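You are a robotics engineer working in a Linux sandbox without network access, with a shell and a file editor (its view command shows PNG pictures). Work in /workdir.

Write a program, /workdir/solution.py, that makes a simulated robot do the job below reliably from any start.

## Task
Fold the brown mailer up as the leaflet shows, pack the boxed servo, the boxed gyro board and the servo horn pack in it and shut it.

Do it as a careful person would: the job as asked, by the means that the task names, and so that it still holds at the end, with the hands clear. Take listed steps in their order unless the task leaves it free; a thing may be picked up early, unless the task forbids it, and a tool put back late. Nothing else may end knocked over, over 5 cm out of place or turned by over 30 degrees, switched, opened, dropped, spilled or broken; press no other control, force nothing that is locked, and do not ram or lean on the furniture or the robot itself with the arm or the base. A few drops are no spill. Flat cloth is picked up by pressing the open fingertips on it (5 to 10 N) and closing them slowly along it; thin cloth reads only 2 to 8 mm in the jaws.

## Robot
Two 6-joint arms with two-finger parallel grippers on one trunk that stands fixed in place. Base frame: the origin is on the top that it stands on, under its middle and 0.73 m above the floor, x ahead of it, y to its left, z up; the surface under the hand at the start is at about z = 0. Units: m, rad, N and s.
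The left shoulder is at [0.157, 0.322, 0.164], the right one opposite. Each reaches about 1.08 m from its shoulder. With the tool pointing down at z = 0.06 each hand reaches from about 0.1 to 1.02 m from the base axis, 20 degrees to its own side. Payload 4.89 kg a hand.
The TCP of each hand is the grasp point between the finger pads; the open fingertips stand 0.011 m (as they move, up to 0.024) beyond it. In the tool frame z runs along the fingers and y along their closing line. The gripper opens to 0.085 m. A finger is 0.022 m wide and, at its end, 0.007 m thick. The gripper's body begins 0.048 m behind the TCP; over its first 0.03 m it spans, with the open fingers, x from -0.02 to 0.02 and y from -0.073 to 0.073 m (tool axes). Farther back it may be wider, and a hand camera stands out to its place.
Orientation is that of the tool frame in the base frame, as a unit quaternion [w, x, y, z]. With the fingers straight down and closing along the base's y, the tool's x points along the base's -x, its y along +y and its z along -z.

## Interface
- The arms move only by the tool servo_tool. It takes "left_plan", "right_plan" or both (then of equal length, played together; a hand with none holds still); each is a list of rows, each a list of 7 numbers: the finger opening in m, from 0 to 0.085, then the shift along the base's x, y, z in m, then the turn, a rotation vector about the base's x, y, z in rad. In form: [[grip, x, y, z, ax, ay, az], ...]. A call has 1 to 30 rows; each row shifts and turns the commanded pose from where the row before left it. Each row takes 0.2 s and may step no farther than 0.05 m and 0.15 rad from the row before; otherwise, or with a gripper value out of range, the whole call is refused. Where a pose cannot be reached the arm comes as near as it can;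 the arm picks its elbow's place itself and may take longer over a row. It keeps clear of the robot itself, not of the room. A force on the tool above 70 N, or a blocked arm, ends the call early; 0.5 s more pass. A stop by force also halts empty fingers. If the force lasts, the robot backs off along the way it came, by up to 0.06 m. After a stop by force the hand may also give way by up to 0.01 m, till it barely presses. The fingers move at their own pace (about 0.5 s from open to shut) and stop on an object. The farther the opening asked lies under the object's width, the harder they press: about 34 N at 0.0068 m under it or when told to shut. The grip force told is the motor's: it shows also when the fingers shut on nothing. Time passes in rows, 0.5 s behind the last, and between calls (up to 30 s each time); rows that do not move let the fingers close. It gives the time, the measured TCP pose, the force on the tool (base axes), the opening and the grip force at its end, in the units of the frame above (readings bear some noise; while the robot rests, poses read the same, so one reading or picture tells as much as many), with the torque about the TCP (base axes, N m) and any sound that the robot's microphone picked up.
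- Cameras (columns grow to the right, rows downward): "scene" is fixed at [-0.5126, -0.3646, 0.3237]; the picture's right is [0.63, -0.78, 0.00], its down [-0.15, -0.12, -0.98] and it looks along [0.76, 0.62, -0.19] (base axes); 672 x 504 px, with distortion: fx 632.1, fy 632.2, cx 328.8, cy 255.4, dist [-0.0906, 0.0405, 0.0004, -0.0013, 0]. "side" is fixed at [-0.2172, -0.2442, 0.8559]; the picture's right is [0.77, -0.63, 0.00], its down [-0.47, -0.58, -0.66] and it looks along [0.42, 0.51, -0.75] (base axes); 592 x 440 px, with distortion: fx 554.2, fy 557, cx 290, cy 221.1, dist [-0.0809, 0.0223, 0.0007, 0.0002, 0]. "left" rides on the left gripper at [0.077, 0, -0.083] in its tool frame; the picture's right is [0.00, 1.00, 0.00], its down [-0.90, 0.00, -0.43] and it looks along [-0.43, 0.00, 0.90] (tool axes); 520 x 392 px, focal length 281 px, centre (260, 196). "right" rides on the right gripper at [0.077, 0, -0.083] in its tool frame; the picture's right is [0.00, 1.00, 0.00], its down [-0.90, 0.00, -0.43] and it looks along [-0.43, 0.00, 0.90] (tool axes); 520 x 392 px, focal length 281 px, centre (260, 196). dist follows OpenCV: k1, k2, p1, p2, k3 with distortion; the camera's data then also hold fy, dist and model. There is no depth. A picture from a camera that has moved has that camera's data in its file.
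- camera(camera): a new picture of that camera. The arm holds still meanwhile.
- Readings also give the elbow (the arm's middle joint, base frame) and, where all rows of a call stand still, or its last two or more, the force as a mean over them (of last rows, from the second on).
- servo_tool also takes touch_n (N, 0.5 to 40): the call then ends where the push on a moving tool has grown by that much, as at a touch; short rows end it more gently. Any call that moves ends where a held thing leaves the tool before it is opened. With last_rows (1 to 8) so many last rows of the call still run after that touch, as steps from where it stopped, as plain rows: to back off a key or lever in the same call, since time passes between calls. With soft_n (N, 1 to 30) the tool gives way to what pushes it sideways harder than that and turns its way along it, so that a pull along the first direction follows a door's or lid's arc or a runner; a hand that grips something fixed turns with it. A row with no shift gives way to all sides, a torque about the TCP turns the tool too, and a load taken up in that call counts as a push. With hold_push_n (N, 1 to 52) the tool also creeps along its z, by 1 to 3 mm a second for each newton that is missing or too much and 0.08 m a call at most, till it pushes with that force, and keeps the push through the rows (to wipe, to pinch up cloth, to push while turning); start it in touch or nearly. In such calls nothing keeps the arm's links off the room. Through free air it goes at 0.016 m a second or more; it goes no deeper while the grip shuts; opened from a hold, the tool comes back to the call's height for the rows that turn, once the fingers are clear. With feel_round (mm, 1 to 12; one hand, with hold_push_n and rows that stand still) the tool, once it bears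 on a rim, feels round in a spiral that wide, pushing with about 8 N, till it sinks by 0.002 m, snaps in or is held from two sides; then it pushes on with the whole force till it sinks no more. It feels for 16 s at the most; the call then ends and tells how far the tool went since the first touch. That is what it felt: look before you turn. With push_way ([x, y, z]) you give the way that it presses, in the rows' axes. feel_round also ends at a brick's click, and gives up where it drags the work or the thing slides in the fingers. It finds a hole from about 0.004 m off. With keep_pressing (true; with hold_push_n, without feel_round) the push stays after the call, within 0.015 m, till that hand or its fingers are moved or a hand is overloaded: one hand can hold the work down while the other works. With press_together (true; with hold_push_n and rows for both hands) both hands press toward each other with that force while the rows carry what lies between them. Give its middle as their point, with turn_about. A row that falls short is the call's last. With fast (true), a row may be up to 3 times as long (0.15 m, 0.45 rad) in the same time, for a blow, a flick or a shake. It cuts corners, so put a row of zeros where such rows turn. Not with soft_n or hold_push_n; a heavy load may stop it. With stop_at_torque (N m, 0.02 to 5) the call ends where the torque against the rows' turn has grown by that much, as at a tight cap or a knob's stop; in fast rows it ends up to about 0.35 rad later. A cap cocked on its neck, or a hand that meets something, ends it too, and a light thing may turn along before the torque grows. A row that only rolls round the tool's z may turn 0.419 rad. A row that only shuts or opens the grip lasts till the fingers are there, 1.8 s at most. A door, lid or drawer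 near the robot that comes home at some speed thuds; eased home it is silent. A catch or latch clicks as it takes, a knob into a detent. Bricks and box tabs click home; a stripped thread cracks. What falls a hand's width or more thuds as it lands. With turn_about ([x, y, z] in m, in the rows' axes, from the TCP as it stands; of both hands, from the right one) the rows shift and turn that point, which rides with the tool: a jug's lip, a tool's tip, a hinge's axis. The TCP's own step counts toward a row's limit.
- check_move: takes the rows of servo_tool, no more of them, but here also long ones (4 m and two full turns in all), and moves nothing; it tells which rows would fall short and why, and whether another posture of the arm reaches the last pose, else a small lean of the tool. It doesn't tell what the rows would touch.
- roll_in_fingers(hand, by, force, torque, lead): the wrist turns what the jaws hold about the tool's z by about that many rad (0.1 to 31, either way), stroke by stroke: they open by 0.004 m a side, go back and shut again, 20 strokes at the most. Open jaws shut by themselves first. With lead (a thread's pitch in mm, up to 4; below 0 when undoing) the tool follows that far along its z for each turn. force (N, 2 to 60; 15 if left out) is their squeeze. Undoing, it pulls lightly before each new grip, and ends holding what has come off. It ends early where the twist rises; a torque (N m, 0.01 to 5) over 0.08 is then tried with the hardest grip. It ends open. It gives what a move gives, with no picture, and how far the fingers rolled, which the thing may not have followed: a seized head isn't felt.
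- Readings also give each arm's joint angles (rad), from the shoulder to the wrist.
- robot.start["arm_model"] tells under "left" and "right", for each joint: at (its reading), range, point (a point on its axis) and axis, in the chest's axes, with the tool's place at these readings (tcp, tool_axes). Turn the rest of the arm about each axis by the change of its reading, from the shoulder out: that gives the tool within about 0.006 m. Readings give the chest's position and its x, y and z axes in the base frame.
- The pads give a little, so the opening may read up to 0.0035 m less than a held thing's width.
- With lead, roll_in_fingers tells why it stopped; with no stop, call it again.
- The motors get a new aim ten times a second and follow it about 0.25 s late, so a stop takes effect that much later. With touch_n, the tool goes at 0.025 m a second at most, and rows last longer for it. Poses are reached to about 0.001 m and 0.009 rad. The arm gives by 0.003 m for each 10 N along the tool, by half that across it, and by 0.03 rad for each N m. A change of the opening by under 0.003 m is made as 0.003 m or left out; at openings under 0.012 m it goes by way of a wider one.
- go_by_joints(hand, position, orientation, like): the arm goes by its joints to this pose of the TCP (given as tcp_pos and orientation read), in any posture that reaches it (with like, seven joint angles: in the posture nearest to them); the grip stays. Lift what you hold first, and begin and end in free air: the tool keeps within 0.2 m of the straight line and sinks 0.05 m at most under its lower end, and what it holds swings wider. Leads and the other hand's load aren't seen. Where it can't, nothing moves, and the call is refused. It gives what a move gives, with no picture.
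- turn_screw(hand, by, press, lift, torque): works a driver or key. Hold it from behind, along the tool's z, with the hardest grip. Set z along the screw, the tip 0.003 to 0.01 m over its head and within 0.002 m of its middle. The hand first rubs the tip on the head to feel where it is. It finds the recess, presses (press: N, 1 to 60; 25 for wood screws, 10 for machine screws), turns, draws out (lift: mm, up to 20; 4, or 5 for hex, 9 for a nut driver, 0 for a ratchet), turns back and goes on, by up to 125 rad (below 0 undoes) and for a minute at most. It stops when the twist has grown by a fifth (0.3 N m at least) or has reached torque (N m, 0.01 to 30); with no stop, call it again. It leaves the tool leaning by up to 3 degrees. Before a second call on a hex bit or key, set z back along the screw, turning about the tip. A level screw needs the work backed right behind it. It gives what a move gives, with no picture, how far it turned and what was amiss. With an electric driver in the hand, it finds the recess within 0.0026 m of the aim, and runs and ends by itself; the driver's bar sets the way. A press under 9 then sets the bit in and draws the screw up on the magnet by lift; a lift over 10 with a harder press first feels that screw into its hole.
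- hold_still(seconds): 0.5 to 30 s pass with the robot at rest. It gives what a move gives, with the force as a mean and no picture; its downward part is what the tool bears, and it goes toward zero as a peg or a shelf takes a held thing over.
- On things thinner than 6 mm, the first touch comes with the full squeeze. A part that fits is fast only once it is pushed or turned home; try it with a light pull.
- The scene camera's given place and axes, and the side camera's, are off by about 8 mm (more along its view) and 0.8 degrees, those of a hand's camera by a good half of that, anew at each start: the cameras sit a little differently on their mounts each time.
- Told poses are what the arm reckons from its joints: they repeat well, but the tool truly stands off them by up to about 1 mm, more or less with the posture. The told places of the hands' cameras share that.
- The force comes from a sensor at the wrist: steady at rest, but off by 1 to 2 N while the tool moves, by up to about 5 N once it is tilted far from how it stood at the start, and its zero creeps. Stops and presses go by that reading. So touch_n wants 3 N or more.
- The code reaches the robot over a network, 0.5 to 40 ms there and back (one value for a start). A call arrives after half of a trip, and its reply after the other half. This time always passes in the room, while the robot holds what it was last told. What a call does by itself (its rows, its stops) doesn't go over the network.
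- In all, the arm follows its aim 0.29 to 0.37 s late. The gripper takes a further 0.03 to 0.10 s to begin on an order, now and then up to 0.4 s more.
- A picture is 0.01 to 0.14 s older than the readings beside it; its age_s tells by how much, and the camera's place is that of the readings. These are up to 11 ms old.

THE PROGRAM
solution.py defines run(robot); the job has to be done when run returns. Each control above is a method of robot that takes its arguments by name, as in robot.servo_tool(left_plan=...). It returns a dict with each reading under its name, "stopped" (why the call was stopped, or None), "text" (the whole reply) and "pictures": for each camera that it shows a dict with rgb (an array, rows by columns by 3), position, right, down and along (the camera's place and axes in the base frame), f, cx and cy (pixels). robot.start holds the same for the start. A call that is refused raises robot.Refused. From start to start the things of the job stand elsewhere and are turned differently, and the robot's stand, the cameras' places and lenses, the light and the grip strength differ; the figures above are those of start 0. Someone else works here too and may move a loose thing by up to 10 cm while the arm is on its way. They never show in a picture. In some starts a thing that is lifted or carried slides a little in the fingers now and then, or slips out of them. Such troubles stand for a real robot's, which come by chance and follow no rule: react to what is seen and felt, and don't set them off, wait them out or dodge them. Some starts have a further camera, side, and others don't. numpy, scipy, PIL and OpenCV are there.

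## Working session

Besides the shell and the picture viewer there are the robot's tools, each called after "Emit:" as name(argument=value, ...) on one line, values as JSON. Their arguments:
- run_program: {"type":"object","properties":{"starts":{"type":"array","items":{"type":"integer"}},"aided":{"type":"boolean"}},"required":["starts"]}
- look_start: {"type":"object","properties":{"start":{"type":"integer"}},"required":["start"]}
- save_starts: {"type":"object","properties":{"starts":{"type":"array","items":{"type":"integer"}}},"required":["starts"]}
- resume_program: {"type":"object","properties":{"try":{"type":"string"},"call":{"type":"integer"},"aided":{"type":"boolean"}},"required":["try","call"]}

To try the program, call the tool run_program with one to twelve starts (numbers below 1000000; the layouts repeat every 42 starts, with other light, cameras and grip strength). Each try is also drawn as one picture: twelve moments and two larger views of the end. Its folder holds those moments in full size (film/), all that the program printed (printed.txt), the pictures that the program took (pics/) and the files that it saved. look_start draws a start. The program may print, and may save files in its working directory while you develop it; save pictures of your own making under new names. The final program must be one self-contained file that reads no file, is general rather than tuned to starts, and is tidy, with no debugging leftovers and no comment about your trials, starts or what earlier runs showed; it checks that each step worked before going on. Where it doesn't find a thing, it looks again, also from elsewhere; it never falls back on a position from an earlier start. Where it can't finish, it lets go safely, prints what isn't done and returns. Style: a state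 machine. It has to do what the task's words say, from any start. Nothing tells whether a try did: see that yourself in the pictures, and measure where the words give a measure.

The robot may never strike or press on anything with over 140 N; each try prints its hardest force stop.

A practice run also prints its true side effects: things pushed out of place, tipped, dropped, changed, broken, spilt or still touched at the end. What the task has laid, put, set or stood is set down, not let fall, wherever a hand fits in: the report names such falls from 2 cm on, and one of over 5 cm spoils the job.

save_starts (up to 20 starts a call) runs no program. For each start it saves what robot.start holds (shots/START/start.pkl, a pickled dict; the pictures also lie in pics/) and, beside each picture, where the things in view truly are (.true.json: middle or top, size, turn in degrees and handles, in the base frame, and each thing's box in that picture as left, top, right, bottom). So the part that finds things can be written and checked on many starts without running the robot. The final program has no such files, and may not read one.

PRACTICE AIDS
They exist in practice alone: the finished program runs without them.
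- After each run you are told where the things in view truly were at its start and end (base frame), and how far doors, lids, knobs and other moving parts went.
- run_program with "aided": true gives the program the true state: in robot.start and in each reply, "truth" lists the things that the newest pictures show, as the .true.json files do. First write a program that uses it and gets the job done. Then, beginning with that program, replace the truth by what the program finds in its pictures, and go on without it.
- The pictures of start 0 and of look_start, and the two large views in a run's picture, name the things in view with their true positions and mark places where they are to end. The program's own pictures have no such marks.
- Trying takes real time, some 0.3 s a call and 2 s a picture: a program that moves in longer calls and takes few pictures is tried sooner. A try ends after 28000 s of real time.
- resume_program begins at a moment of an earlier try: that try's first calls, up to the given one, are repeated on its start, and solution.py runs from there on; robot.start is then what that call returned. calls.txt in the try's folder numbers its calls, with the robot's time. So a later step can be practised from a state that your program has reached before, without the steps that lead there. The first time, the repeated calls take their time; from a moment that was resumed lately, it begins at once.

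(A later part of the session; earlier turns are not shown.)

Emit:
run_program(starts=[85,87,88,107,122,125,86,90,91,92,99,104], aided=true)

```text
start 85: the program ran to its end; ended at 1714 s after 573 calls; force stops 0; side effects: none; picture: runs/063_start85/film.png
truly, at the start (base frame, m): brown mailer middle [0.337, -0.2, 0.002], turned 115.0 degrees; boxed servo middle [0.263, -0.459, 0.01], turned 61.0 degrees; brown mailer inside top [0.333, -0.201, 0.003], turned 115.0 degrees; boxed gyro board middle [0.109, -0.076, 0.009], turned 47.0 degrees; servo horn pack middle [0.038, -0.155, 0.009], turned -166.0 degrees; brown mailer left inner wall middle [0.418, -0.376, 0.002], turned to 0.0 degrees (shut 90.0, open 0.0); brown mailer right front ear middle [0.368, -0.059, 0.002], turned to -0.0 degrees (shut 90.0, open 0.0); brown mailer left wall top middle [0.404, -0.345, 0.002], turned to 0.0 degrees (shut 90.0, open 0.0); brown mailer front wall middle [0.417, -0.163, 0.002], turned to 0.0 degrees (shut 90.0, open 0.0); brown mailer left outer wall middle [0.389, -0.313, 0.002], turned to -0.0 degrees (shut 90.0, open 0.0); brown mailer left back ear middle [0.306, -0.34, 0.002], turned to 0.0 degrees (shut 90.0, open 0.0); brown mailer left front ear middle [0.464, -0.268, 0.002], turned to -0.0 degrees (shut 90.0, open 0.0); brown mailer right outer wall middle [0.285, -0.086, 0.002], turned to -0.0 degrees (shut 90.0, open 0.0); brown mailer right wall top middle [0.27, -0.054, 0.002], turned to 0.0 degrees (shut 90.0, open 0.0); brown mailer left lid wing middle [0.222, -0.368, 0.002], turned to 0.0 degrees (shut 90.0, open 0.0); brown mailer right inner wall middle [0.256, -0.023, 0.002], turned to 0.0 degrees (shut 90.0, open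 0.0)
truly, at the end (base frame, m): brown mailer middle [0.362, -0.08, 0.002], turned 105.0 degrees; boxed servo middle [0.349, -0.028, 0.013], turned 14.0 degrees; brown mailer inside top [0.358, -0.082, 0.003], turned 105.0 degrees; boxed gyro board middle [0.376, -0.135, 0.012], turned 13.0 degrees; servo horn pack middle [0.364, -0.082, 0.012], turned -165.0 degrees
truly, parts that move: brown mailer left inner wall turns from 90 (shut) to 0 (open) degrees: 0 at the start, 0 to 110.7 on the way, 96.7 at the end; brown mailer right front ear turns from 90 (shut) to 0 (open) degrees: -0 at the start, -12.9 to 159.9 on the way, 89.5 at the end; brown mailer left wall top turns from 90 (shut) to 0 (open) degrees: 0 at the start, 0 to 83.4 on the way, 82.6 at the end; brown mailer front wall turns from 90 (shut) to 0 (open) degrees: 0 at the start, 0 to 141.1 on the way, 89.4 at the end; brown mailer left outer wall turns from 90 (shut) to 0 (open) degrees: -0 at the start, -0 to 90.4 on the way, 89.6 at the end; brown mailer left back ear turns from 90 (shut) to 0 (open) degrees: 0 at the start, -35.8 to 151.8 on the way, 89.5 at the end; brown mailer left front ear turns from 90 (shut) to 0 (open) degrees: -0 at the start, -12.9 to 154 on the way, 89.5 at the end; brown mailer right outer wall turns from 90 (shut) to 0 (open) degrees: -0 at the start, -0.2 to 90.4 on the way, 89.6 at the end
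== #572 t=1706 cpu=287 21:54:48 The mailer is packed and shut.
calls 573 t 1713.7 cpu 287

start 87: the program ran to its end; ended at 2269 s after 742 calls; force stops 0; side effects: none; picture: runs/063_start87/film.png
truly, at the start (base frame, m): brown mailer middle [0.068, 0.2, 0.002], turned -87.0 degrees; brown mailer inside top [0.072, 0.2, 0.003], turned -87.0 degrees; boxed gyro board middle [0.004, -0.085, 0.009], turned -3.0 degrees; servo horn pack middle [0.266, 0.006, 0.009], turned 7.0 degrees; mailer leaflet middle [0.472, 0.178, 0.133], turned -88.0 degrees; brown mailer right lid wing middle [0.248, 0.104, 0.002], turned to 0.0 degrees (shut 90.0, open 0.0); brown mailer tuck flap middle [0.325, 0.213, 0.002], turned to -0.0 degrees (shut 90.0, open 0.0); brown mailer left lid wing middle [0.237, 0.314, 0.002], turned to 0.0 degrees (shut 90.0, open 0.0); light switch rocker middle [0.684, 0.4, 0.463], turned to 7.0 degrees (shut -7.0, open 7.0); brown mailer lid middle [0.242, 0.209, 0.002], turned to -0.0 degrees (shut 90.0, open 0.0); brown mailer right back ear middle [0.161, 0.09, 0.002], turned to 0.0 degrees (shut 90.0, open 0.0); brown mailer left back ear middle [0.149, 0.319, 0.002], turned to 0.0 degrees (shut 90.0, open 0.0); brown mailer back wall middle [0.156, 0.204, 0.002], turned to -0.0 degrees (shut 90.0, open 0.0); brown mailer right inner wall middle [0.079, 0.006, 0.002], turned to 0.0 degrees (shut 90.0, open 0.0); brown mailer right outer wall middle [0.075, 0.075, 0.002], turned to -0.0 degrees (shut 90.0, open 0.0)
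truly, at the end (base frame, m): brown mailer middle [0.282, -0.04, 0.002], turned -46.0 degrees; boxed gyro board middle [0.245, -0.004, 0.012], turned -138.0 degrees; servo horn pack middle [0.534, -0.54, 0.009], turned 30.0 degrees; light switch rocker middle [0.684, 0.4, 0.463], turned to 7.0 degrees (shut -7.0, open 7.0)
truly, parts that move: brown mailer right lid wing turns from 90 (shut) to 0 (open) degrees: 0 at the start, -7.4 to 157.5 on the way, 92.7 at the end; brown mailer tuck flap turns from 90 (shut) to 0 (open) degrees: -0 at the start, -0 to 114.5 on the way, 88.3 at the end; brown mailer left lid wing turns from 90 (shut) to 0 (open) degrees: 0 at the start, 0 to 158.4 on the way, 93.5 at the end; light switch rocker turns from -7 (shut) to 7 (open) degrees: 7 at the start, 7 to 7 on the way, 7 at the end; brown mailer lid turns from 90 (shut) to 0 (open) degrees: -0 at the start, -12.3 to 91.3 on the way, 91.3 at the end; brown mailer right back ear turns from 90 (shut) to 0 (open) degrees: 0 at the start, -48.2 to 157.9 on the way, 89.5 at the end; brown mailer left back ear turns from 90 (shut) to 0 (open) degrees: 0 at the start, -48.2 to 156.2 on the way, 89.5 at the end; brown mailer back wall turns from 90 (shut) to 0 (open) degrees: -0 at the start, -0.1 to 153.6 on the way, 91.1 at the end
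  the boxed gyro board has slipped out
  the boxed servo lies out of this grasp's reach
  the servo horn pack has slipped out
== #741 t=2264 cpu=318 22:01:33 The mailer is packed and shut.
calls 742 t 2269.1 cpu 318

start 88: the program ran to its end; ended at 1952 s after 625 calls; force stops 0; side effects: none; picture: runs/063_start88/film.png
truly, at the start (base frame, m): brown mailer middle [0.307, -0.45, 0.002], turned 100.0 degrees; boxed servo middle [0.251, -0.731, 0.01], turned 62.0 degrees; brown mailer inside top [0.303, -0.451, 0.003], turned 100.0 degrees; boxed gyro board middle [0.008, -0.154, 0.009], turned 51.0 degrees; servo horn pack middle [0.146, -0.286, 0.009], turned -131.0 degrees; brown mailer left inner wall middle [0.34, -0.642, 0.002], turned to 0.0 degrees (shut 90.0, open 0.0); brown mailer right inner wall middle [0.274, -0.259, 0.002], turned to 0.0 degrees (shut 90.0, open 0.0); brown mailer right front ear middle [0.373, -0.322, 0.002], turned to -0.0 degrees (shut 90.0, open 0.0); brown mailer left wall top middle [0.334, -0.608, 0.002], turned to 0.0 degrees (shut 90.0, open 0.0); brown mailer right wall top middle [0.28, -0.293, 0.002], turned to 0.0 degrees (shut 90.0, open 0.0); brown mailer left outer wall middle [0.328, -0.574, 0.002], turned to -0.0 degrees (shut 90.0, open 0.0); brown mailer right outer wall middle [0.286, -0.327, 0.002], turned to -0.0 degrees (shut 90.0, open 0.0); brown mailer left back ear middle [0.241, -0.578, 0.002], turned to 0.0 degrees (shut 90.0, open 0.0)
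truly, at the end (base frame, m): brown mailer middle [0.281, -0.041, 0.002], turned 120.0 degrees; boxed servo middle [0.254, 0.008, 0.013], turned 29.0 degrees; brown mailer inside top [0.278, -0.043, 0.003], turned 120.0 degrees; boxed gyro board middle [0.309, -0.088, 0.012], turned 27.0 degrees; servo horn pack middle [0.282, -0.042, 0.012], turned -150.0 degrees
truly, parts that move: brown mailer left inner wall turns from 90 (shut) to 0 (open) degrees: 0 at the start, 0 to 106 on the way, 93 at the end; brown mailer right inner wall turns from 90 (shut) to 0 (open) degrees: 0 at the start, 0 to 100.9 on the way, 89.8 at the end; brown mailer right front ear turns from 90 (shut) to 0 (open) degrees: -0 at the start, -16.3 to 157.8 on the way, 89.5 at the end; brown mailer left wall top turns from 90 (shut) to 0 (open) degrees: 0 at the start, 0 to 87.1 on the way, 86.4 at the end; brown mailer right wall top turns from 90 (shut) to 0 (open) degrees: 0 at the start, 0 to 89.9 on the way, 89.5 at the end; brown mailer left outer wall turns from 90 (shut) to 0 (open) degrees: -0 at the start, -0 to 90.5 on the way, 89.6 at the end; brown mailer right outer wall turns from 90 (shut) to 0 (open) degrees: -0 at the start, -0.2 to 90.4 on the way, 89.6 at the end; brown mailer left back ear turns from 90 (shut) to 0 (open) degrees: 0 at the start, -39.3 to 157.8 on the way, 89.5 at the end
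  the mailer is not where it was
  the mailer is not where it was
== #624 t=1946 cpu=330 21:58:19 The mailer is packed and shut.
calls 625 t 1951.5 cpu 330

start 107: the program ran to its end; ended at 1817 s after 588 calls; force stops 0; side effects: none; picture: runs/063_start107/film.png
truly, at the start (base frame, m): brown mailer middle [0.271, -0.088, 0.002], turned 123.0 degrees; boxed servo middle [0.241, -0.355, 0.01], turned -131.0 degrees; brown mailer inside top [0.267, -0.09, 0.003], turned 123.0 degrees; boxed gyro board middle [0.056, 0.094, 0.009], turned 40.0 degrees; servo horn pack middle [0.261, 0.208, 0.009], turned -30.0 degrees; brown mailer left inner wall middle [0.377, -0.251, 0.002], turned to 0.0 degrees (shut 90.0, open 0.0); brown mailer front wall middle [0.344, -0.04, 0.002], turned to 0.0 degrees (shut 90.0, open 0.0); brown mailer right front ear middle [0.28, 0.055, 0.002], turned to -0.0 degrees (shut 90.0, open 0.0); brown mailer left front ear middle [0.406, -0.137, 0.002], turned to -0.0 degrees (shut 90.0, open 0.0); brown mailer left wall top middle [0.358, -0.222, 0.002], turned to 0.0 degrees (shut 90.0, open 0.0)
truly, at the end (base frame, m): brown mailer middle [0.363, 0.001, 0.002], turned -105.0 degrees; boxed servo middle [0.345, -0.052, 0.013], turned -16.0 degrees; brown mailer inside top [0.367, 0.0, 0.003], turned -105.0 degrees; boxed gyro board middle [0.376, 0.055, 0.012], turned 162.0 degrees; servo horn pack middle [0.36, 0.003, 0.012], turned -16.0 degrees
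truly, parts that move: brown mailer left inner wall turns from 90 (shut) to 0 (open) degrees: 0 at the start, 0 to 109.2 on the way, 91.7 at the end; brown mailer front wall turns from 90 (shut) to 0 (open) degrees: 0 at the start, 0 to 144.9 on the way, 89.5 at the end; brown mailer right front ear turns from 90 (shut) to 0 (open) degrees: -0 at the start, -23.4 to 155.9 on the way, 89.5 at the end; brown mailer left front ear turns from 90 (shut) to 0 (open) degrees: -0 at the start, -23.4 to 156.3 on the way, 89.5 at the end; brown mailer left wall top turns from 90 (shut) to 0 (open) degrees: 0 at the start, 0 to 88.7 on the way, 87.7 at the end; light switch rocker turns from -7 (shut) to 7 (open) degrees: 7 at the start, 7 to 7 on the way, 7 at the end; brown mailer back wall turns from 90 (shut) to 0 (open) degrees: -0 at the start, -0.1 to 152.3 on the way, 90.9 at the end; brown mailer right back ear turns from 90 (shut) to 0 (open) degrees: 0 at the start, -43.5 to 157.9 on the way, 89.5 at the end
  the boxed gyro board has slipped out
  the boxed gyro board lies out of this grasp's reach
== #587 t=1811 cpu=325 21:55:14 The mailer is packed and shut.
calls 588 t 1816.5 cpu 325

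start 122: the program ran to its end; ended at 1949 s after 631 calls; force stops 0; side effects: none; picture: runs/063_start122/film.png
truly, at the start (base frame, m): brown mailer middle [0.144, 0.154, 0.002], turned -90.0 degrees; boxed servo middle [0.228, 0.416, 0.01], turned -126.0 degrees; brown mailer inside top [0.148, 0.154, 0.003], turned -90.0 degrees; boxed gyro board middle [0.215, -0.173, 0.009], turned 36.0 degrees; servo horn pack middle [0.038, -0.161, 0.009], turned 84.0 degrees; mailer leaflet middle [0.537, 0.261, 0.133], turned -80.0 degrees; brown mailer tuck flap middle [0.401, 0.152, 0.002], turned to -0.0 degrees (shut 90.0, open 0.0); brown mailer right lid wing middle [0.318, 0.048, 0.002], turned to 0.0 degrees (shut 90.0, open 0.0); brown mailer lid middle [0.319, 0.153, 0.002], turned to -0.0 degrees (shut 90.0, open 0.0); brown mailer right back ear middle [0.23, 0.039, 0.002], turned to 0.0 degrees (shut 90.0, open 0.0); brown mailer back wall middle [0.232, 0.154, 0.002], turned to -0.0 degrees (shut 90.0, open 0.0); brown mailer left lid wing middle [0.32, 0.258, 0.002], turned to 0.0 degrees (shut 90.0, open 0.0); brown mailer left inner wall middle [0.145, 0.348, 0.002], turned to 0.0 degrees (shut 90.0, open 0.0); brown mailer left back ear middle [0.232, 0.269, 0.002], turned to 0.0 degrees (shut 90.0, open 0.0); brown mailer right outer wall middle [0.143, 0.029, 0.002], turned to -0.0 degrees (shut 90.0, open 0.0); brown mailer right wall top middle [0.143, -0.006, 0.002], turned to 0.0 degrees (shut 90.0, open 0.0)
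truly, at the end (base frame, m): brown mailer middle [0.362, -0.042, 0.002], turned -76.0 degrees; boxed servo middle [0.374, -0.097, 0.013], turned 14.0 degrees; brown mailer inside top [0.365, -0.041, 0.003], turned -76.0 degrees; boxed gyro board middle [0.345, 0.011, 0.012], turned -169.0 degrees; servo horn pack middle [0.36, -0.041, 0.012], turned -165.0 degrees; light switch rocker middle [0.734, 0.35, 0.463], turned to 7.0 degrees (shut -7.0, open 7.0)
truly, parts that move: brown mailer tuck flap turns from 90 (shut) to 0 (open) degrees: -0 at the start, -0 to 115 on the way, 88.1 at the end; brown mailer right lid wing turns from 90 (shut) to 0 (open) degrees: 0 at the start, 0 to 157.6 on the way, 92.6 at the end; brown mailer lid turns from 90 (shut) to 0 (open) degrees: -0 at the start, -9.2 to 91.5 on the way, 91.5 at the end; brown mailer right back ear turns from 90 (shut) to 0 (open) degrees: 0 at the start, -47.6 to 154.8 on the way, 89.5 at the end; brown mailer back wall turns from 90 (shut) to 0 (open) degrees: -0 at the start, -0 to 153.4 on the way, 90.9 at the end; brown mailer left lid wing turns from 90 (shut) to 0 (open) degrees: 0 at the start, 0 to 156.7 on the way, 92.1 at the end; brown mailer left inner wall turns from 90 (shut) to 0 (open) degrees: 0 at the start, 0 to 110.3 on the way, 92.5 at the end; brown mailer left back ear turns from 90 (shut) to 0 (open) degrees: 0 at the start, -47.6 to 158.6 on the way, 89.8 at the end
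== #630 t=1944 cpu=285 21:56:50 The mailer is packed and shut.
calls 631 t 1949.4 cpu 285

start 125: the program ran to its end; ended at 2320 s after 727 calls; force stops 0; side effects: none; picture: runs/063_start125/film.png
truly, at the start (base frame, m): brown mailer middle [0.081, 0.166, 0.002], turned -85.0 degrees; boxed servo middle [0.281, 0.372, 0.01], turned -53.0 degrees; brown mailer inside top [0.085, 0.166, 0.003], turned -85.0 degrees; boxed gyro board middle [0.227, -0.028, 0.009], turned 60.0 degrees; servo horn pack middle [0.131, -0.213, 0.009], turned -164.0 degrees; mailer leaflet middle [0.537, 0.178, 0.133], turned -83.0 degrees; brown mailer right lid wing middle [0.264, 0.076, 0.002], turned to 0.0 degrees (shut 90.0, open 0.0); brown mailer tuck flap middle [0.337, 0.188, 0.002], turned to -0.0 degrees (shut 90.0, open 0.0); brown mailer lid middle [0.255, 0.181, 0.002], turned to -0.0 degrees (shut 90.0, open 0.0); brown mailer right back ear middle [0.177, 0.059, 0.002], turned to 0.0 degrees (shut 90.0, open 0.0); brown mailer back wall middle [0.169, 0.174, 0.002], turned to -0.0 degrees (shut 90.0, open 0.0); brown mailer left lid wing middle [0.246, 0.286, 0.002], turned to 0.0 degrees (shut 90.0, open 0.0); brown mailer right outer wall middle [0.092, 0.041, 0.002], turned to -0.0 degrees (shut 90.0, open 0.0); brown mailer right wall top middle [0.095, 0.007, 0.002], turned to 0.0 degrees (shut 90.0, open 0.0); brown mailer right inner wall middle [0.098, -0.027, 0.002], turned to 0.0 degrees (shut 90.0, open 0.0); light switch rocker middle [0.734, 0.35, 0.463], turned to 7.0 degrees (shut -7.0, open 7.0)
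truly, at the end (base frame, m): brown mailer middle [0.36, -0.038, 0.002], turned -75.0 degrees; boxed servo middle [0.372, -0.092, 0.013], turned 15.0 degrees; brown mailer inside top [0.364, -0.037, 0.003], turned -75.0 degrees; boxed gyro board middle [0.346, 0.017, 0.012], turned -167.0 degrees; servo horn pack middle [0.355, -0.037, 0.012], turned 15.0 degrees; light switch rocker middle [0.734, 0.35, 0.463], turned to 7.0 degrees (shut -7.0, open 7.0)
truly, parts that move: brown mailer right lid wing turns from 90 (shut) to 0 (open) degrees: 0 at the start, 0 to 157.9 on the way, 92.9 at the end; brown mailer tuck flap turns from 90 (shut) to 0 (open) degrees: -0 at the start, -1.3 to 114.8 on the way, 88.1 at the end; brown mailer lid turns from 90 (shut) to 0 (open) degrees: -0 at the start, -11.7 to 91.5 on the way, 91.5 at the end; brown mailer right back ear turns from 90 (shut) to 0 (open) degrees: 0 at the start, -45.3 to 153.6 on the way, 89.5 at the end; brown mailer back wall turns from 90 (shut) to 0 (open) degrees: -0 at the start, -0.1 to 151.9 on the way, 90.9 at the end; brown mailer left lid wing turns from 90 (shut) to 0 (open) degrees: 0 at the start, 0 to 158.9 on the way, 93.5 at the end; brown mailer right outer wall turns from 90 (shut) to 0 (open) degrees: -0 at the start, -1.4 to 90.4 on the way, 89.6 at the end; brown mailer right wall top turns from 90 (shut) to 0 (open) degrees: 0 at the start, -0.1 to 89 on the way, 88.1 at the end
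  the boxed servo has slipped out
  the boxed servo has slipped out
  there is no free way for the right hand
== #726 t=2314 cpu=435 22:04:47 The mailer is packed and shut.
calls 727 t 2319.6 cpu 436

start 86: the program ran to its end; ended at 1699 s after 568 calls; force stops 0; side effects: none; picture: runs/063_start86/film.png
truly, at the start (base frame, m): brown mailer middle [0.05, 0.172, 0.002], turned -90.0 degrees; boxed servo middle [0.286, 0.389, 0.01], turned 115.0 degrees; brown mailer inside top [0.054, 0.172, 0.003], turned -90.0 degrees; boxed gyro board middle [0.156, -0.187, 0.009], turned 65.0 degrees; servo horn pack middle [0.178, -0.055, 0.009], turned 65.0 degrees; mailer leaflet middle [0.533, 0.262, 0.133], turned -91.0 degrees; brown mailer tuck flap middle [0.307, 0.172, 0.002], turned to -0.0 degrees (shut 90.0, open 0.0); brown mailer right lid wing middle [0.225, 0.067, 0.002], turned to 0.0 degrees (shut 90.0, open 0.0); door lever middle [0.772, 0.761, 0.291], turned to -0.0 degrees (shut 0.0, open 40.0); brown mailer lid middle [0.224, 0.172, 0.002], turned to -0.0 degrees (shut 90.0, open 0.0); brown mailer right back ear middle [0.137, 0.057, 0.002], turned to 0.0 degrees (shut 90.0, open 0.0)
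truly, at the end (base frame, m): brown mailer middle [0.36, -0.042, 0.002], turned -76.0 degrees; brown mailer inside top [0.364, -0.041, 0.003], turned -76.0 degrees; boxed gyro board middle [0.347, 0.013, 0.012], turned -169.0 degrees; servo horn pack middle [0.357, -0.04, 0.012], turned -167.0 degrees; light switch rocker middle [0.734, 0.35, 0.463], turned to 7.0 degrees (shut -7.0, open 7.0)
truly, parts that move: brown mailer tuck flap turns from 90 (shut) to 0 (open) degrees: -0 at the start, -0 to 114.8 on the way, 88.2 at the end; brown mailer right lid wing turns from 90 (shut) to 0 (open) degrees: 0 at the start, -1.1 to 156.7 on the way, 92.3 at the end; door lever turns from 0 (shut) to 40 (open) degrees: -0 at the start, -0 to -0 on the way, -0 at the end; brown mailer lid turns from 90 (shut) to 0 (open) degrees: -0 at the start, -10.2 to 91.4 on the way, 91.3 at the end; brown mailer right back ear turns from 90 (shut) to 0 (open) degrees: 0 at the start, -40.1 to 157.7 on the way, 89.5 at the end; light switch rocker turns from -7 (shut) to 7 (open) degrees: 7 at the start, 7 to 7 on the way, 7 at the end; brown mailer left inner wall turns from 90 (shut) to 0 (open) degrees: 0 at the start, 0 to 109.4 on the way, 90.9 at the end; brown mailer right inner wall turns from 90 (shut) to 0 (open) degrees: 0 at the start, 0 to 105.3 on the way, 86.6 at the end
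== #567 t=1693 cpu=193 21:48:33 The mailer is packed and shut.
calls 568 t 1699.2 cpu 193

start 90: the program ran to its end; ended at 2126 s after 655 calls; force stops 0; side effects: none; picture: runs/063_start90/film.png
truly, at the start (base frame, m): brown mailer middle [0.115, 0.23, 0.002], turned -83.0 degrees; boxed servo middle [0.23, 0.443, 0.01], turned 152.0 degrees; brown mailer inside top [0.119, 0.231, 0.003], turned -83.0 degrees; boxed gyro board middle [0.242, -0.042, 0.009], turned 125.0 degrees; servo horn pack middle [0.103, -0.082, 0.009], turned -80.0 degrees; mailer leaflet middle [0.542, 0.125, 0.133], turned -81.0 degrees; brown mailer right lid wing middle [0.301, 0.147, 0.002], turned to 0.0 degrees (shut 90.0, open 0.0); door lever middle [0.772, 0.761, 0.291], turned to -0.0 degrees (shut 0.0, open 40.0); brown mailer tuck flap middle [0.37, 0.262, 0.002], turned to -0.0 degrees (shut 90.0, open 0.0); brown mailer right back ear middle [0.215, 0.127, 0.002], turned to 0.0 degrees (shut 90.0, open 0.0); brown mailer lid middle [0.288, 0.252, 0.002], turned to -0.0 degrees (shut 90.0, open 0.0); brown mailer right inner wall middle [0.139, 0.038, 0.002], turned to 0.0 degrees (shut 90.0, open 0.0); brown mailer right wall top middle [0.135, 0.072, 0.002], turned to 0.0 degrees (shut 90.0, open 0.0); brown mailer back wall middle [0.202, 0.241, 0.002], turned to -0.0 degrees (shut 90.0, open 0.0); brown mailer right outer wall middle [0.13, 0.106, 0.002], turned to -0.0 degrees (shut 90.0, open 0.0); brown mailer left lid wing middle [0.275, 0.356, 0.002], turned to 0.0 degrees (shut 90.0, open 0.0)
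truly, at the end (base frame, m): brown mailer middle [0.361, -0.043, 0.002], turned -76.0 degrees; servo horn pack middle [0.355, -0.041, 0.012], turned -165.0 degrees; light switch rocker middle [0.734, 0.35, 0.463], turned to 7.0 degrees (shut -7.0, open 7.0)
truly, parts that move: brown mailer right lid wing turns from 90 (shut) to 0 (open) degrees: 0 at the start, -1 to 159.3 on the way, 94 at the end; door lever turns from 0 (shut) to 40 (open) degrees: -0 at the start, -0 to -0 on the way, -0 at the end; brown mailer tuck flap turns from 90 (shut) to 0 (open) degrees: -0 at the start, -0.1 to 116.8 on the way, 88.1 at the end; brown mailer right back ear turns from 90 (shut) to 0 (open) degrees: 0 at the start, -37.8 to 157 on the way, 89.5 at the end; brown mailer lid turns from 90 (shut) to 0 (open) degrees: -0 at the start, -8.9 to 91.5 on the way, 91.5 at the end; brown mailer right inner wall turns from 90 (shut) to 0 (open) degrees: 0 at the start, -0.1 to 109.9 on the way, 86.5 at the end; brown mailer right wall top turns from 90 (shut) to 0 (open) degrees: 0 at the start, 0 to 94.8 on the way, 92.8 at the end; brown mailer back wall turns from 90 (shut) to 0 (open) degrees: -0 at the start, -0.1 to 151 on the way, 90.9 at the end
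  the mailer is not where it was
  the mailer is not where it was
== #654 t=2121 cpu=490 22:01:39 The mailer is packed and shut.
calls 655 t 2126.2 cpu 490

start 91: the program ran to its end; ended at 672 s after 234 calls; force stops 0; side effects: none; picture: runs/063_start91/film.png
truly, at the start (base frame, m): brown mailer middle [0.06, 0.19, 0.002], turned -106.0 degrees; boxed servo middle [0.232, 0.433, 0.01], turned -74.0 degrees; brown mailer inside top [0.064, 0.189, 0.003], turned -106.0 degrees; boxed gyro board middle [0.141, -0.032, 0.009], turned -126.0 degrees; servo horn pack middle [0.262, -0.059, 0.009], turned -81.0 degrees; brown mailer tuck flap middle [0.307, 0.117, 0.002], turned to -0.0 degrees (shut 90.0, open 0.0); mailer leaflet middle [0.515, 0.342, 0.133], turned -91.0 degrees; door lever middle [0.772, 0.861, 0.291], turned to -0.0 degrees (shut 0.0, open 40.0); light switch rocker middle [0.734, 0.45, 0.463], turned to 7.0 degrees (shut -7.0, open 7.0); brown mailer lid middle [0.227, 0.141, 0.002], turned to -0.0 degrees (shut 90.0, open 0.0); brown mailer right lid wing middle [0.198, 0.04, 0.002], turned to 0.0 degrees (shut 90.0, open 0.0); brown mailer left lid wing middle [0.257, 0.242, 0.002], turned to 0.0 degrees (shut 90.0, open 0.0); brown mailer back wall middle [0.145, 0.165, 0.002], turned to -0.0 degrees (shut 90.0, open 0.0); brown mailer right back ear middle [0.111, 0.055, 0.002], turned to 0.0 degrees (shut 90.0, open 0.0)
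truly, at the end (base frame, m): brown mailer middle [0.178, 0.044, 0.002], turned -143.0 degrees; boxed servo middle [0.232, 0.433, 0.01], turned -74.0 degrees; brown mailer inside top [0.18, 0.04, 0.003], turned -143.0 degrees; boxed gyro board middle [0.162, -0.678, 0.009], turned -124.0 degrees; servo horn pack middle [0.361, -0.643, 0.009], turned -77.0 degrees
truly, parts that move: brown mailer tuck flap turns from 90 (shut) to 0 (open) degrees: -0 at the start, -0 to -0 on the way, 0 at the end; door lever turns from 0 (shut) to 40 (open) degrees: -0 at the start, -0 to -0 on the way, -0 at the end; light switch rocker turns from -7 (shut) to 7 (open) degrees: 7 at the start, 7 to 7 on the way, 7 at the end; brown mailer lid turns from 90 (shut) to 0 (open) degrees: -0 at the start, -0 to 0.1 on the way, 0 at the end; brown mailer right lid wing turns from 90 (shut) to 0 (open) degrees: 0 at the start, 0 to 0 on the way, 0 at the end; brown mailer left lid wing turns from 90 (shut) to 0 (open) degrees: 0 at the start, 0 to 0.1 on the way, 0.1 at the end; brown mailer back wall turns from 90 (shut) to 0 (open) degrees: -0 at the start, -0.1 to 0.1 on the way, -0 at the end; brown mailer right back ear turns from 90 (shut) to 0 (open) degrees: 0 at the start, 0 to 0 on the way, 0 at the end
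  the left hand was stopped
  the left hand was stopped
  the left hand was stopped
  the left hand was stopped
  the left hand was stopped
  the left hand was stopped
  the left hand was stopped
  the left hand was stopped
== #233 t=667 cpu=85 21:16:18 The mailer is not finished: dev stop: troubles. Done so far: nothing.
calls 234 t 671.6 cpu 85

start 92: the program ran to its end; ended at 1859 s after 598 calls; force stops 0; side effects: none; picture: runs/063_start92/film.png
truly, at the start (base frame, m): brown mailer middle [0.15, 0.195, 0.002], turned -125.0 degrees; boxed servo middle [0.367, 0.413, 0.01], turned -35.0 degrees; brown mailer inside top [0.153, 0.193, 0.003], turned -125.0 degrees; boxed gyro board middle [0.258, -0.078, 0.009], turned 150.0 degrees; servo horn pack middle [0.107, -0.088, 0.009], turned 3.0 degrees; mailer leaflet middle [0.55, 0.202, 0.133], turned -99.0 degrees; brown mailer tuck flap middle [0.361, 0.049, 0.002], turned to -0.0 degrees (shut 90.0, open 0.0); brown mailer left inner wall middle [0.26, 0.354, 0.002], turned to 0.0 degrees (shut 90.0, open 0.0); brown mailer lid middle [0.293, 0.096, 0.002], turned to -0.0 degrees (shut 90.0, open 0.0); brown mailer left lid wing middle [0.354, 0.182, 0.002], turned to 0.0 degrees (shut 90.0, open 0.0); brown mailer left wall top middle [0.241, 0.326, 0.002], turned to 0.0 degrees (shut 90.0, open 0.0); brown mailer right lid wing middle [0.234, 0.009, 0.002], turned to 0.0 degrees (shut 90.0, open 0.0); brown mailer left outer wall middle [0.221, 0.298, 0.002], turned to -0.0 degrees (shut 90.0, open 0.0); brown mailer left back ear middle [0.287, 0.24, 0.002], turned to 0.0 degrees (shut 90.0, open 0.0); brown mailer back wall middle [0.222, 0.145, 0.002], turned to -0.0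 degrees (shut 90.0, open 0.0); brown mailer left front ear middle [0.144, 0.339, 0.002], turned to -0.0 degrees (shut 90.0, open 0.0)
truly, at the end (base frame, m): brown mailer middle [0.242, -0.043, 0.002], turned -134.0 degrees; boxed servo middle [0.202, -0.08, 0.013], turned 135.0 degrees; brown mailer inside top [0.245, -0.045, 0.003], turned -134.0 degrees; boxed gyro board middle [0.281, -0.002, 0.012], turned -47.0 degrees; servo horn pack middle [0.242, -0.039, 0.012], turned 136.0 degrees
truly, parts that move: brown mailer tuck flap turns from 90 (shut) to 0 (open) degrees: -0 at the start, -0 to 112.3 on the way, 88.2 at the end; brown mailer left inner wall turns from 90 (shut) to 0 (open) degrees: 0 at the start, 0 to 109.1 on the way, 90.4 at the end; brown mailer lid turns from 90 (shut) to 0 (open) degrees: -0 at the start, -11.8 to 91.4 on the way, 91.4 at the end; brown mailer left lid wing turns from 90 (shut) to 0 (open) degrees: 0 at the start, 0 to 157.6 on the way, 93 at the end; brown mailer left wall top turns from 90 (shut) to 0 (open) degrees: 0 at the start, 0 to 90.2 on the way, 88.9 at the end; brown mailer right lid wing turns from 90 (shut) to 0 (open) degrees: 0 at the start, 0 to 159.8 on the way, 94.1 at the end; brown mailer left outer wall turns from 90 (shut) to 0 (open) degrees: -0 at the start, -0.9 to 90.4 on the way, 89.6 at the end; brown mailer left back ear turns from 90 (shut) to 0 (open) degrees: 0 at the start, -47.5 to 154.4 on the way, 89.5 at the end
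== #597 t=1854 cpu=223 21:52:46 The mailer is packed and shut.
calls 598 t 1858.6 cpu 223

start 99: the program ran to its end; ended at 926 s after 294 calls; force stops 0; side effects: none; picture: runs/063_start99/film.png
truly, at the start (base frame, m): brown mailer middle [0.264, -0.359, 0.002], turned 99.0 degrees; boxed servo middle [0.028, -0.649, 0.01], turned -50.0 degrees; brown mailer inside top [0.261, -0.36, 0.003], turned 99.0 degrees; boxed gyro board middle [0.394, -0.111, 0.009], turned 140.0 degrees; servo horn pack middle [0.158, -0.062, 0.009], turned 101.0 degrees; brown mailer left inner wall middle [0.295, -0.551, 0.002], turned to 0.0 degrees (shut 90.0, open 0.0); brown mailer right front ear middle [0.332, -0.232, 0.002], turned to -0.0 degrees (shut 90.0, open 0.0); brown mailer left wall top middle [0.289, -0.517, 0.002], turned to 0.0 degrees (shut 90.0, open 0.0); brown mailer right inner wall middle [0.234, -0.167, 0.002], turned to 0.0 degrees (shut 90.0, open 0.0); brown mailer right wall top middle [0.239, -0.201, 0.002], turned to 0.0 degrees (shut 90.0, open 0.0); brown mailer left outer wall middle [0.284, -0.482, 0.002], turned to -0.0 degrees (shut 90.0, open 0.0); brown mailer left back ear middle [0.197, -0.486, 0.002], turned to 0.0 degrees (shut 90.0, open 0.0); brown mailer right outer wall middle [0.245, -0.235, 0.002], turned to -0.0 degrees (shut 90.0, open 0.0); brown mailer front wall middle [0.351, -0.345, 0.002], turned to 0.0 degrees (shut 90.0, open 0.0); brown mailer left front ear middle [0.368, -0.459, 0.002], turned to -0.0 degrees (shut 90.0, open 0.0); brown mailer left lid wing middle [0.108, -0.49, 0.002], turned to 0.0 degrees (shut 90.0, open 0.0)
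truly, at the end (base frame, m): brown mailer middle [0.282, -0.158, 0.002], turned -135.0 degrees; boxed servo middle [0.028, -0.649, 0.01], turned -50.0 degrees; brown mailer inside top [0.284, -0.161, 0.003], turned -135.0 degrees; boxed gyro board middle [0.241, -0.642, 0.009], turned 139.0 degrees; servo horn pack middle [0.361, -0.643, 0.009], turned 102.0 degrees; brown mailer tuck flap middle [0.334, -0.211, 0.201], turned to 0.9 degrees (shut 90.0, open 0.0)
truly, parts that move: brown mailer left inner wall turns from 90 (shut) to 0 (open) degrees: 0 at the start, 0 to 0.1 on the way, -0 at the end; brown mailer right front ear turns from 90 (shut) to 0 (open) degrees: -0 at the start, -15.9 to -0 on the way, -3.5 at the end; brown mailer left wall top turns from 90 (shut) to 0 (open) degrees: 0 at the start, -0.1 to 2 on the way, 0.6 at the end; brown mailer right inner wall turns from 90 (shut) to 0 (open) degrees: 0 at the start, -0.1 to 0 on the way, -0.1 at the end; brown mailer right wall top turns from 90 (shut) to 0 (open) degrees: 0 at the start, 0 to 0 on the way, -0 at the end; brown mailer left outer wall turns from 90 (shut) to 0 (open) degrees: -0 at the start, -1 to 0.2 on the way, 0.1 at the end; brown mailer left back ear turns from 90 (shut) to 0 (open) degrees: 0 at the start, -60.6 to 0.2 on the way, -31.6 at the end; brown mailer right outer wall turns from 90 (shut) to 0 (open) degrees: -0 at the start, -0 to 0.3 on the way, 0.2 at the end
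== #290 t=910 cpu=247 21:30:42 The mailer is not finished: the step 'fold_ear left back' does not work. Done so far: back.
calls 294 t 925.6 cpu 248

start 104: the program ran to its end; ended at 1915 s after 635 calls; force stops 0; side effects: none; picture: runs/063_start104/film.png
truly, at the start (base frame, m): brown mailer middle [0.273, -0.339, 0.002], turned 113.0 degrees; boxed servo middle [0.251, -0.571, 0.01], turned -2.0 degrees; brown mailer inside top [0.269, -0.34, 0.003], turned 113.0 degrees; boxed gyro board middle [0.125, -0.029, 0.009], turned 72.0 degrees; servo horn pack middle [0.048, -0.206, 0.009], turned 113.0 degrees; brown mailer left inner wall middle [0.347, -0.518, 0.002], turned to 0.0 degrees (shut 90.0, open 0.0); brown mailer left wall top middle [0.334, -0.487, 0.002], turned to 0.0 degrees (shut 90.0, open 0.0); brown mailer left back ear middle [0.237, -0.478, 0.002], turned to 0.0 degrees (shut 90.0, open 0.0); brown mailer left lid wing middle [0.152, -0.503, 0.002], turned to 0.0 degrees (shut 90.0, open 0.0); brown mailer left outer wall middle [0.321, -0.454, 0.002], turned to -0.0 degrees (shut 90.0, open 0.0); brown mailer left front ear middle [0.397, -0.412, 0.002], turned to -0.0 degrees (shut 90.0, open 0.0); brown mailer right front ear middle [0.309, -0.2, 0.002], turned to -0.0 degrees (shut 90.0, open 0.0)
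truly, at the end (base frame, m): brown mailer middle [0.362, 0.001, 0.002], turned -105.0 degrees; boxed servo middle [0.348, -0.051, 0.013], turned -14.0 degrees; brown mailer inside top [0.365, 0.0, 0.003], turned -105.0 degrees; boxed gyro board middle [0.373, 0.051, 0.012], turned 162.0 degrees
truly, parts that move: brown mailer left inner wall turns from 90 (shut) to 0 (open) degrees: 0 at the start, 0 to 109.6 on the way, 86.9 at the end; brown mailer left wall top turns from 90 (shut) to 0 (open) degrees: 0 at the start, -0.1 to 94.7 on the way, 92.5 at the end; brown mailer left back ear turns from 90 (shut) to 0 (open) degrees: 0 at the start, -57.4 to 158.6 on the way, 89.5 at the end; brown mailer left lid wing turns from 90 (shut) to 0 (open) degrees: 0 at the start, 0 to 159.5 on the way, 93.7 at the end; brown mailer left outer wall turns from 90 (shut) to 0 (open) degrees: -0 at the start, -0.3 to 90.5 on the way, 89.6 at the end; brown mailer left front ear turns from 90 (shut) to 0 (open) degrees: -0 at the start, -17 to 156.7 on the way, 89.5 at the end; brown mailer right front ear turns from 90 (shut) to 0 (open) degrees: -0 at the start, -17 to 154.7 on the way, 89.6 at the end; brown mailer tuck flap turns from 90 (shut) to 0 (open) degrees: -0 at the start, -10.4 to 114.3 on the way, 88.2 at the end
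== #634 t=1910 cpu=353 21:59:36 The mailer is packed and shut.
calls 635 t 1915.2 cpu 353
```

```bash
cd /workdir; tail -42 runs/063_start87/out.txt | cut -c1-220; echo ------; cat runs/063_start91/out.txt | cut -c1-260 | head -50
```

```text
    look 0.92/571 (0.360,-0.120,315.0) err -0.1,-0.2,-0.3  back=88(88) RI=97(90) RT=83(90)
== #531 t=1634 cpu=231 21:47:32 roll_side left
    fit l1 hold 0 room 14 #531
    #542 t=1660.6 ['heard: click, click']
    look 0.95/497 (0.360,-0.120,315.0) err -0.0,-0.1,-0.2  back=89(89) RI=97(90) RT=82(90)
== #554 t=1685 cpu=235 21:49:43 pack boxed servo
    parked servo (0.280,0.480,211.9) #567
== #567 t=1719 cpu=236 21:50:24 pack boxed servo
    carried to (0.360,-0.200,270.0) #575
    fit l0 hold None room 8 #575
  the boxed servo lies out of this grasp's reach
== #578 t=1759 cpu=242 21:51:11 recover
    look 0.99/573 (0.360,-0.200,270.0) err 0.4,-0.7,0.2  back=90(89) RI=97(90) RT=82(90)
== #585 t=1777 cpu=246 21:51:33 pack boxed servo
    fit r0 hold None room 10 #585
    look 0.87/643 (0.360,-0.200,270.0) err 0.1,-0.7,0.4  back=90(89) RI=97(90) RT=82(90)
== #607 t=1851 cpu=252 21:52:51 pack boxed gyro board
    fit r0 hold None room 10 #607
    look 0.88/643 (0.360,-0.200,270.0) err -0.1,-0.6,0.4  back=90(89) RI=97(90) RT=82(90)
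== #630 t=1914 cpu=256 21:53:57 pack servo horn pack
    fit r0 hold None room 11 #630
    #637 t=1932.3 ['heard: thud', 'stopped in row 6 (right hand): the held thing left the tool; the commanded pose is now the measured one']
  the servo horn pack has slipped out
== #637 t=1932 cpu=257 21:54:17 recover
    look 0.99/685 (0.360,-0.200,270.0) err 0.4,-1.3,0.2  back=90(89) RI=97(90) RT=82(90)
== #644 t=1949 cpu=261 21:54:35 fold_wing right
    fit r0 hold 0 room 14 #649
    look 0.99/479 (0.359,-0.200,270.0) err 0.9,-0.8,0.2  back=90(89) RI=97(90) RT=82(90)
== #663 t=2010 cpu=264 21:56:26 fold_wing left
    carried to (0.320,-0.200,285.0) #673
    fit l0 hold 4 room 6 #679
    look 0.98/418 (0.320,-0.200,285.0) err 0.6,-0.8,0.1  back=90(89) RI=97(90) RT=82(90)
== #694 t=2104 cpu=273 21:58:31 bend_flap
    carried to (0.280,-0.040,315.0) #704
    fit l1 hold 1 room 7 #709
    look 0.95/405 (0.281,-0.040,314.0) err 0.2,-0.1,0.4  back=89(89) RI=97(90) RT=82(90)
== #723 t=2210 cpu=314 22:00:44 shut_lid
    fit l1 hold 1 room 14 #723
    #731 t=2236.7 ['stopped in row 3 (right hand): the held thing left the tool; the commanded pose is now the measured one']
    look 0.94/661 (0.282,-0.040,314.0) err -0.1,-1.3,0.5  back=91(89) RI=97(90) RT=82(90)
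== #741 t=2264 cpu=318 22:01:33 The mailer is packed and shut.
calls 742 t 2269.1 cpu 318
------
== #0 t=0 cpu=0 20:59:18 search
    survey (0.060,0.190,254.0) err -1.2,-1.6,-0.4  
    table [-0.05 -0.92  0.66  0.63] obstacles 5608 [-0.14 -0.27  0.    0.72  0.59  0.28] {' pack': (3, 4), 'board': (2, 2), 'servo': (0, 1)}
== #39 t=77 cpu=23 21:01:55 place_blank
    parked  pack (0.360,-0.640,102.9) #51
    parked board (0.160,-0.680,56.1) #63
    push right [-147.   88.] -> [-45. 154.]
    predicted (0.056,0.137,229.5) station (0.280,-0.120,225.0)
    look 0.90/238 (0.045,0.135,237.0) err -1.5,-1.4,-0.4  
== #77 t=221 cpu=46 21:06:29 place_blank
    push left [ -65. -130.] -> [-39. -14.]
    predicted (0.111,0.044,229.7) station (0.280,-0.120,225.0)
    look 0.97/232 (0.124,0.058,228.0) err 0.5,-1.9,-0.0  
== #87 t=246 cpu=48 21:07:09 place_blank
    push right [ -30. -130.] -> [-53. -11.]
    predicted (0.201,-0.016,216.0) station (0.280,-0.120,225.0)
    look 0.92/228 (0.203,-0.018,218.0) err 1.7,0.3,-0.1  
== #98 t=275 cpu=50 21:07:51 place_blank
    push left [  30. -126.] -> [52. -7.]
  the left hand was stopped
== #105 t=295 cpu=51 21:08:18 recover
    look 0.98/716 (0.199,-0.013,217.0) err -0.7,-1.9,-0.0  
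== #115 t=324 cpu=55 21:09:10 place_blank
    push left [  30. -126.] -> [52. -7.]
  the left hand was stopped
== #120 t=338 cpu=55 21:09:24 recover
    look 0.98/675 (0.200,-0.014,217.0) err -0.6,-1.6,0.1  
== #130 t=366 cpu=58 21:10:02 place_blank
    push left [  30. -126.] -> [52. -7.]
  the left hand was stopped
== #135 t=379 cpu=58 21:10:16 recover
    look 0.98/689 (0.207,-0.024,218.0) err -0.2,-1.2,0.2  
== #145 t=408 cpu=61 21:10:52 place_blank
    push left [  30. -126.] -> [52. -7.]
  the left hand was stopped
== #150 t=423 cpu=62 21:11:09 recover
    look 0.96/695 (0.197,-0.007,217.0) err 0.0,-1.7,-0.5  
== #159 t=450 cpu=65 21:11:45 place_blank
    push left [  30. -126.] -> [52. -7.]
  the left hand was stopped
== #164 t=465 cpu=66 21:12:02 recover
    look 0.96/683 (0.190,0.010,216.0) err 1.0,-1.6,0.4  
== #174 t=497 cpu=69 21:12:47 place_blank
    push left [  30. -126.] -> [52. -7.]
  the left hand was stopped
== #179 t=512 cpu=70 21:13:07 recover
    look 0.95/665 (0.186,0.021,216.0) err 0.9,-2.4,0.3  
== #188 t=542 cpu=73 21:13:47 place_blank
    push left [  30. -126.] -> [52. -7.]
  the left hand was stopped
```

```bash
cd /workdir && tail -42 runs/063_start99/out.txt | cut -c1-260; cat exp/lg.py | head -40
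```

```text
    push right [-204.   63.] -> [-200.  -57.]
    predicted (0.316,-0.294,146.7) station (0.320,-0.320,150.0)
    look 0.88/282 (0.309,-0.276,144.0) err -1.4,0.9,-0.4  
== #60 t=162 cpu=155 21:12:49 raise_front
    parked  pack (0.360,-0.640,102.6) #73
    parked board (0.240,-0.640,138.0) #85
    fit l0 hold 2 room 13 #91
    look 0.90/751 (0.307,-0.279,145.0) err -1.3,-0.4,-0.3  
== #110 t=313 cpu=163 21:15:38 raise_back
    carried to (0.280,-0.280,210.0) #120
    fit r0 hold 0 room 7 #126
    look 0.92/721 (0.278,-0.279,209.0) err 0.1,0.7,-0.1  back=45(45) LFE=-4(-8) RFE=-4(-8)
== #144 t=444 cpu=192 21:18:43 raise_back
    carried to (0.280,-0.240,225.0) #155
    fit r0 hold 0 room 13 #161
    look 0.87/678 (0.282,-0.240,225.0) err 1.1,0.2,-0.3  back=70(71) LFE=-4(-8) RFE=-4(-8)
== #175 t=540 cpu=202 21:20:30 press_back
    fit r2 hold 0 room 14 #175
    look 0.88/589 (0.282,-0.240,225.0) err 0.9,0.3,-0.5  back=87(88) LBE=-14(-18) LFE=-4(-8) RFE=-4(-8)
== #189 t=584 cpu=208 21:21:28 press_back
    fit r0 hold 0 room 14 #189
    look 0.88/550 (0.282,-0.240,224.0) err 0.9,1.0,0.3  back=93(94) LBE=-28(-22) LFE=-4(-8) RFE=-4(-8)
== #204 t=637 cpu=215 21:22:33 fold_ear left back
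    glance (0.284,-0.239,224.0) err 3.0,0.3,0.3  
    carried to (0.280,-0.160,225.0) #214
    glance (0.282,-0.158,225.0) err 2.8,0.0,0.0  
    fit l3 hold 2 room 7 #220
    look 0.94/596 (0.282,-0.158,225.0) err -0.3,-0.3,-0.2  back=85(85) LFE=-4(-8) RBE=-28(-22) RFE=-4(-8)
== #234 t=740 cpu=232 21:25:05 fold_ear left back
    fit l3 hold 2 room 11 #234
    look 0.93/598 (0.282,-0.158,225.0) err -0.3,-0.2,-0.2  back=85(85) LFE=-4(-8) RBE=-28(-22) RFE=-4(-8)
== #248 t=783 cpu=236 21:26:33 fold_ear left back
    fit l3 hold 2 room 11 #248
    look 0.94/602 (0.282,-0.158,225.0) err -0.3,-0.3,-0.2  back=85(85) LFE=-4(-8) RBE=-28(-22) RFE=-4(-8)
== #262 t=825 cpu=239 21:27:57 fold_ear left back
    fit l3 hold 2 room 11 #262
    look 0.94/585 (0.282,-0.158,225.0) err -0.3,-0.6,-0.3  back=85(84) LFE=-4(-8) RBE=-28(-22) RFE=-4(-8)
== #276 t=867 cpu=243 21:29:16 fold_ear left back
    fit l3 hold 2 room 11 #276
    look 0.94/581 (0.282,-0.158,225.0) err -0.1,-0.4,-0.2  back=85(85) LFE=-4(-8) RBE=-28(-22) RFE=-4(-8)
== #290 t=910 cpu=247 21:30:42 The mailer is not finished: the step 'fold_ear left back' does not work. Done so far: back.
calls 294 t 925.6 cpu 248
import pickle,sys,time,glob
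sys.path[:0]=['/workdir','/workdir/exp']
from solution import *
np.set_printoptions(suppress=True, legacy='1.25', precision=4)
def short(n): return n.replace('front wall','front').replace('back wall','back').replace('tuck flap','flap').replace('outer wall','outer').replace('inner wall','inner').replace('wall top','top').replace('lid wing','wing')
def abbr(n): return ''.join(w[0] for w in n.split()).upper() if ' ' in n else n
def ps(m): return f'({m.centre[0]:.3f},{m.centre[1]:.3f},{m.yaw/DEG%360:.1f})'
def true_mailer(t):
    f = {short(k): v['now'] for k, v in t.items() if 'now' in v and short(k) in PANELS}; pose = None
    for k in ('front wall', 'back wall'):
        if k in t:
            a = np.array(t[k]['axis']); yaw = np.arctan2(a[1], a[0]) + (np.pi if k == 'front wall' else 0)
            pose = (np.array(t[k]['pivot']) + turn(yaw * UP)[:, 1] * (0.0565 if k == 'front wall' else -0.0565), yaw)
    if 'brown mailer' in t: pose = (t['brown mailer']['centre'], t['brown mailer']['yaw'] * DEG)
    return pose, f
def entries(run):
    run=glob.glob(f'/workdir/runs/{run}*')[0]
    return [e for f in sorted(glob.glob(run+'/log_*.pkl')) for e in pickle.load(open(f,'rb'))]
def pic_of(e):
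    shapes=np.vstack([Body(h,e['joints'][h],e['opening'][h]).whole for h in HANDS]+[POLE])
    p=Picture(e['hand'],e['data']|{'rgb':cv2.imdecode(e['png'],1)},shapes); p.entry=e; p.mount(e['mounts'][e['hand']])
    if e['greys']: p.balance(e['greys'][e['hand']])
    return p
def sheet(ims,cols,name='tmp',scale=1):
    ims=[cv2.resize(i,None,fx=scale,fy=scale,interpolation=cv2.INTER_AREA) if scale!=1 else i for i in ims]
    ims=[np.dstack([i]*3) if i.ndim==2 else i for i in ims]
    ims+= [ims[0]*0]*(-len(ims)%cols)
    cv2.imwrite(f'/workdir/v/{name}.jpg',np.vstack([np.hstack(ims[k:k+cols]) for k in range(0,len(ims),cols)])[:,:,::-1])
def label(im,t): im=im.copy(); cv2.putText(im,str(t),(4,16),0,0.55,(255,255,0),2); return im
if __name__=='__main__':
    run,a,b=sys.argv[1],int(sys.argv[2]),int(sys.argv[3]); E=[e for e in entries(run) if a<=e['n']<=b]
    if 'pics' in sys.argv:
        E=[e for e in E if 'all' in sys.argv or e['tag']!='extra']; sheet([label(cv2.imdecode(e['png'],1),f"{e['n']} {e['hand'][0]} {e['tag']}") for e in E],3 if len(E)<10 else 4,'tmp',1 if len(E)<10 else 0.8)
    else:
        for e in E:
            if e['tag']!='extra':
                pose,f=true_mailer(e['truth']); print(e['n'],e['state'],e['tag'],pose and ps(Mailer(*pose)),' '.join(f'{abbr(k)}={v:.0f}' for k,v in sorted(f.items()) if abs(v)>7 or k=='lid'))
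```

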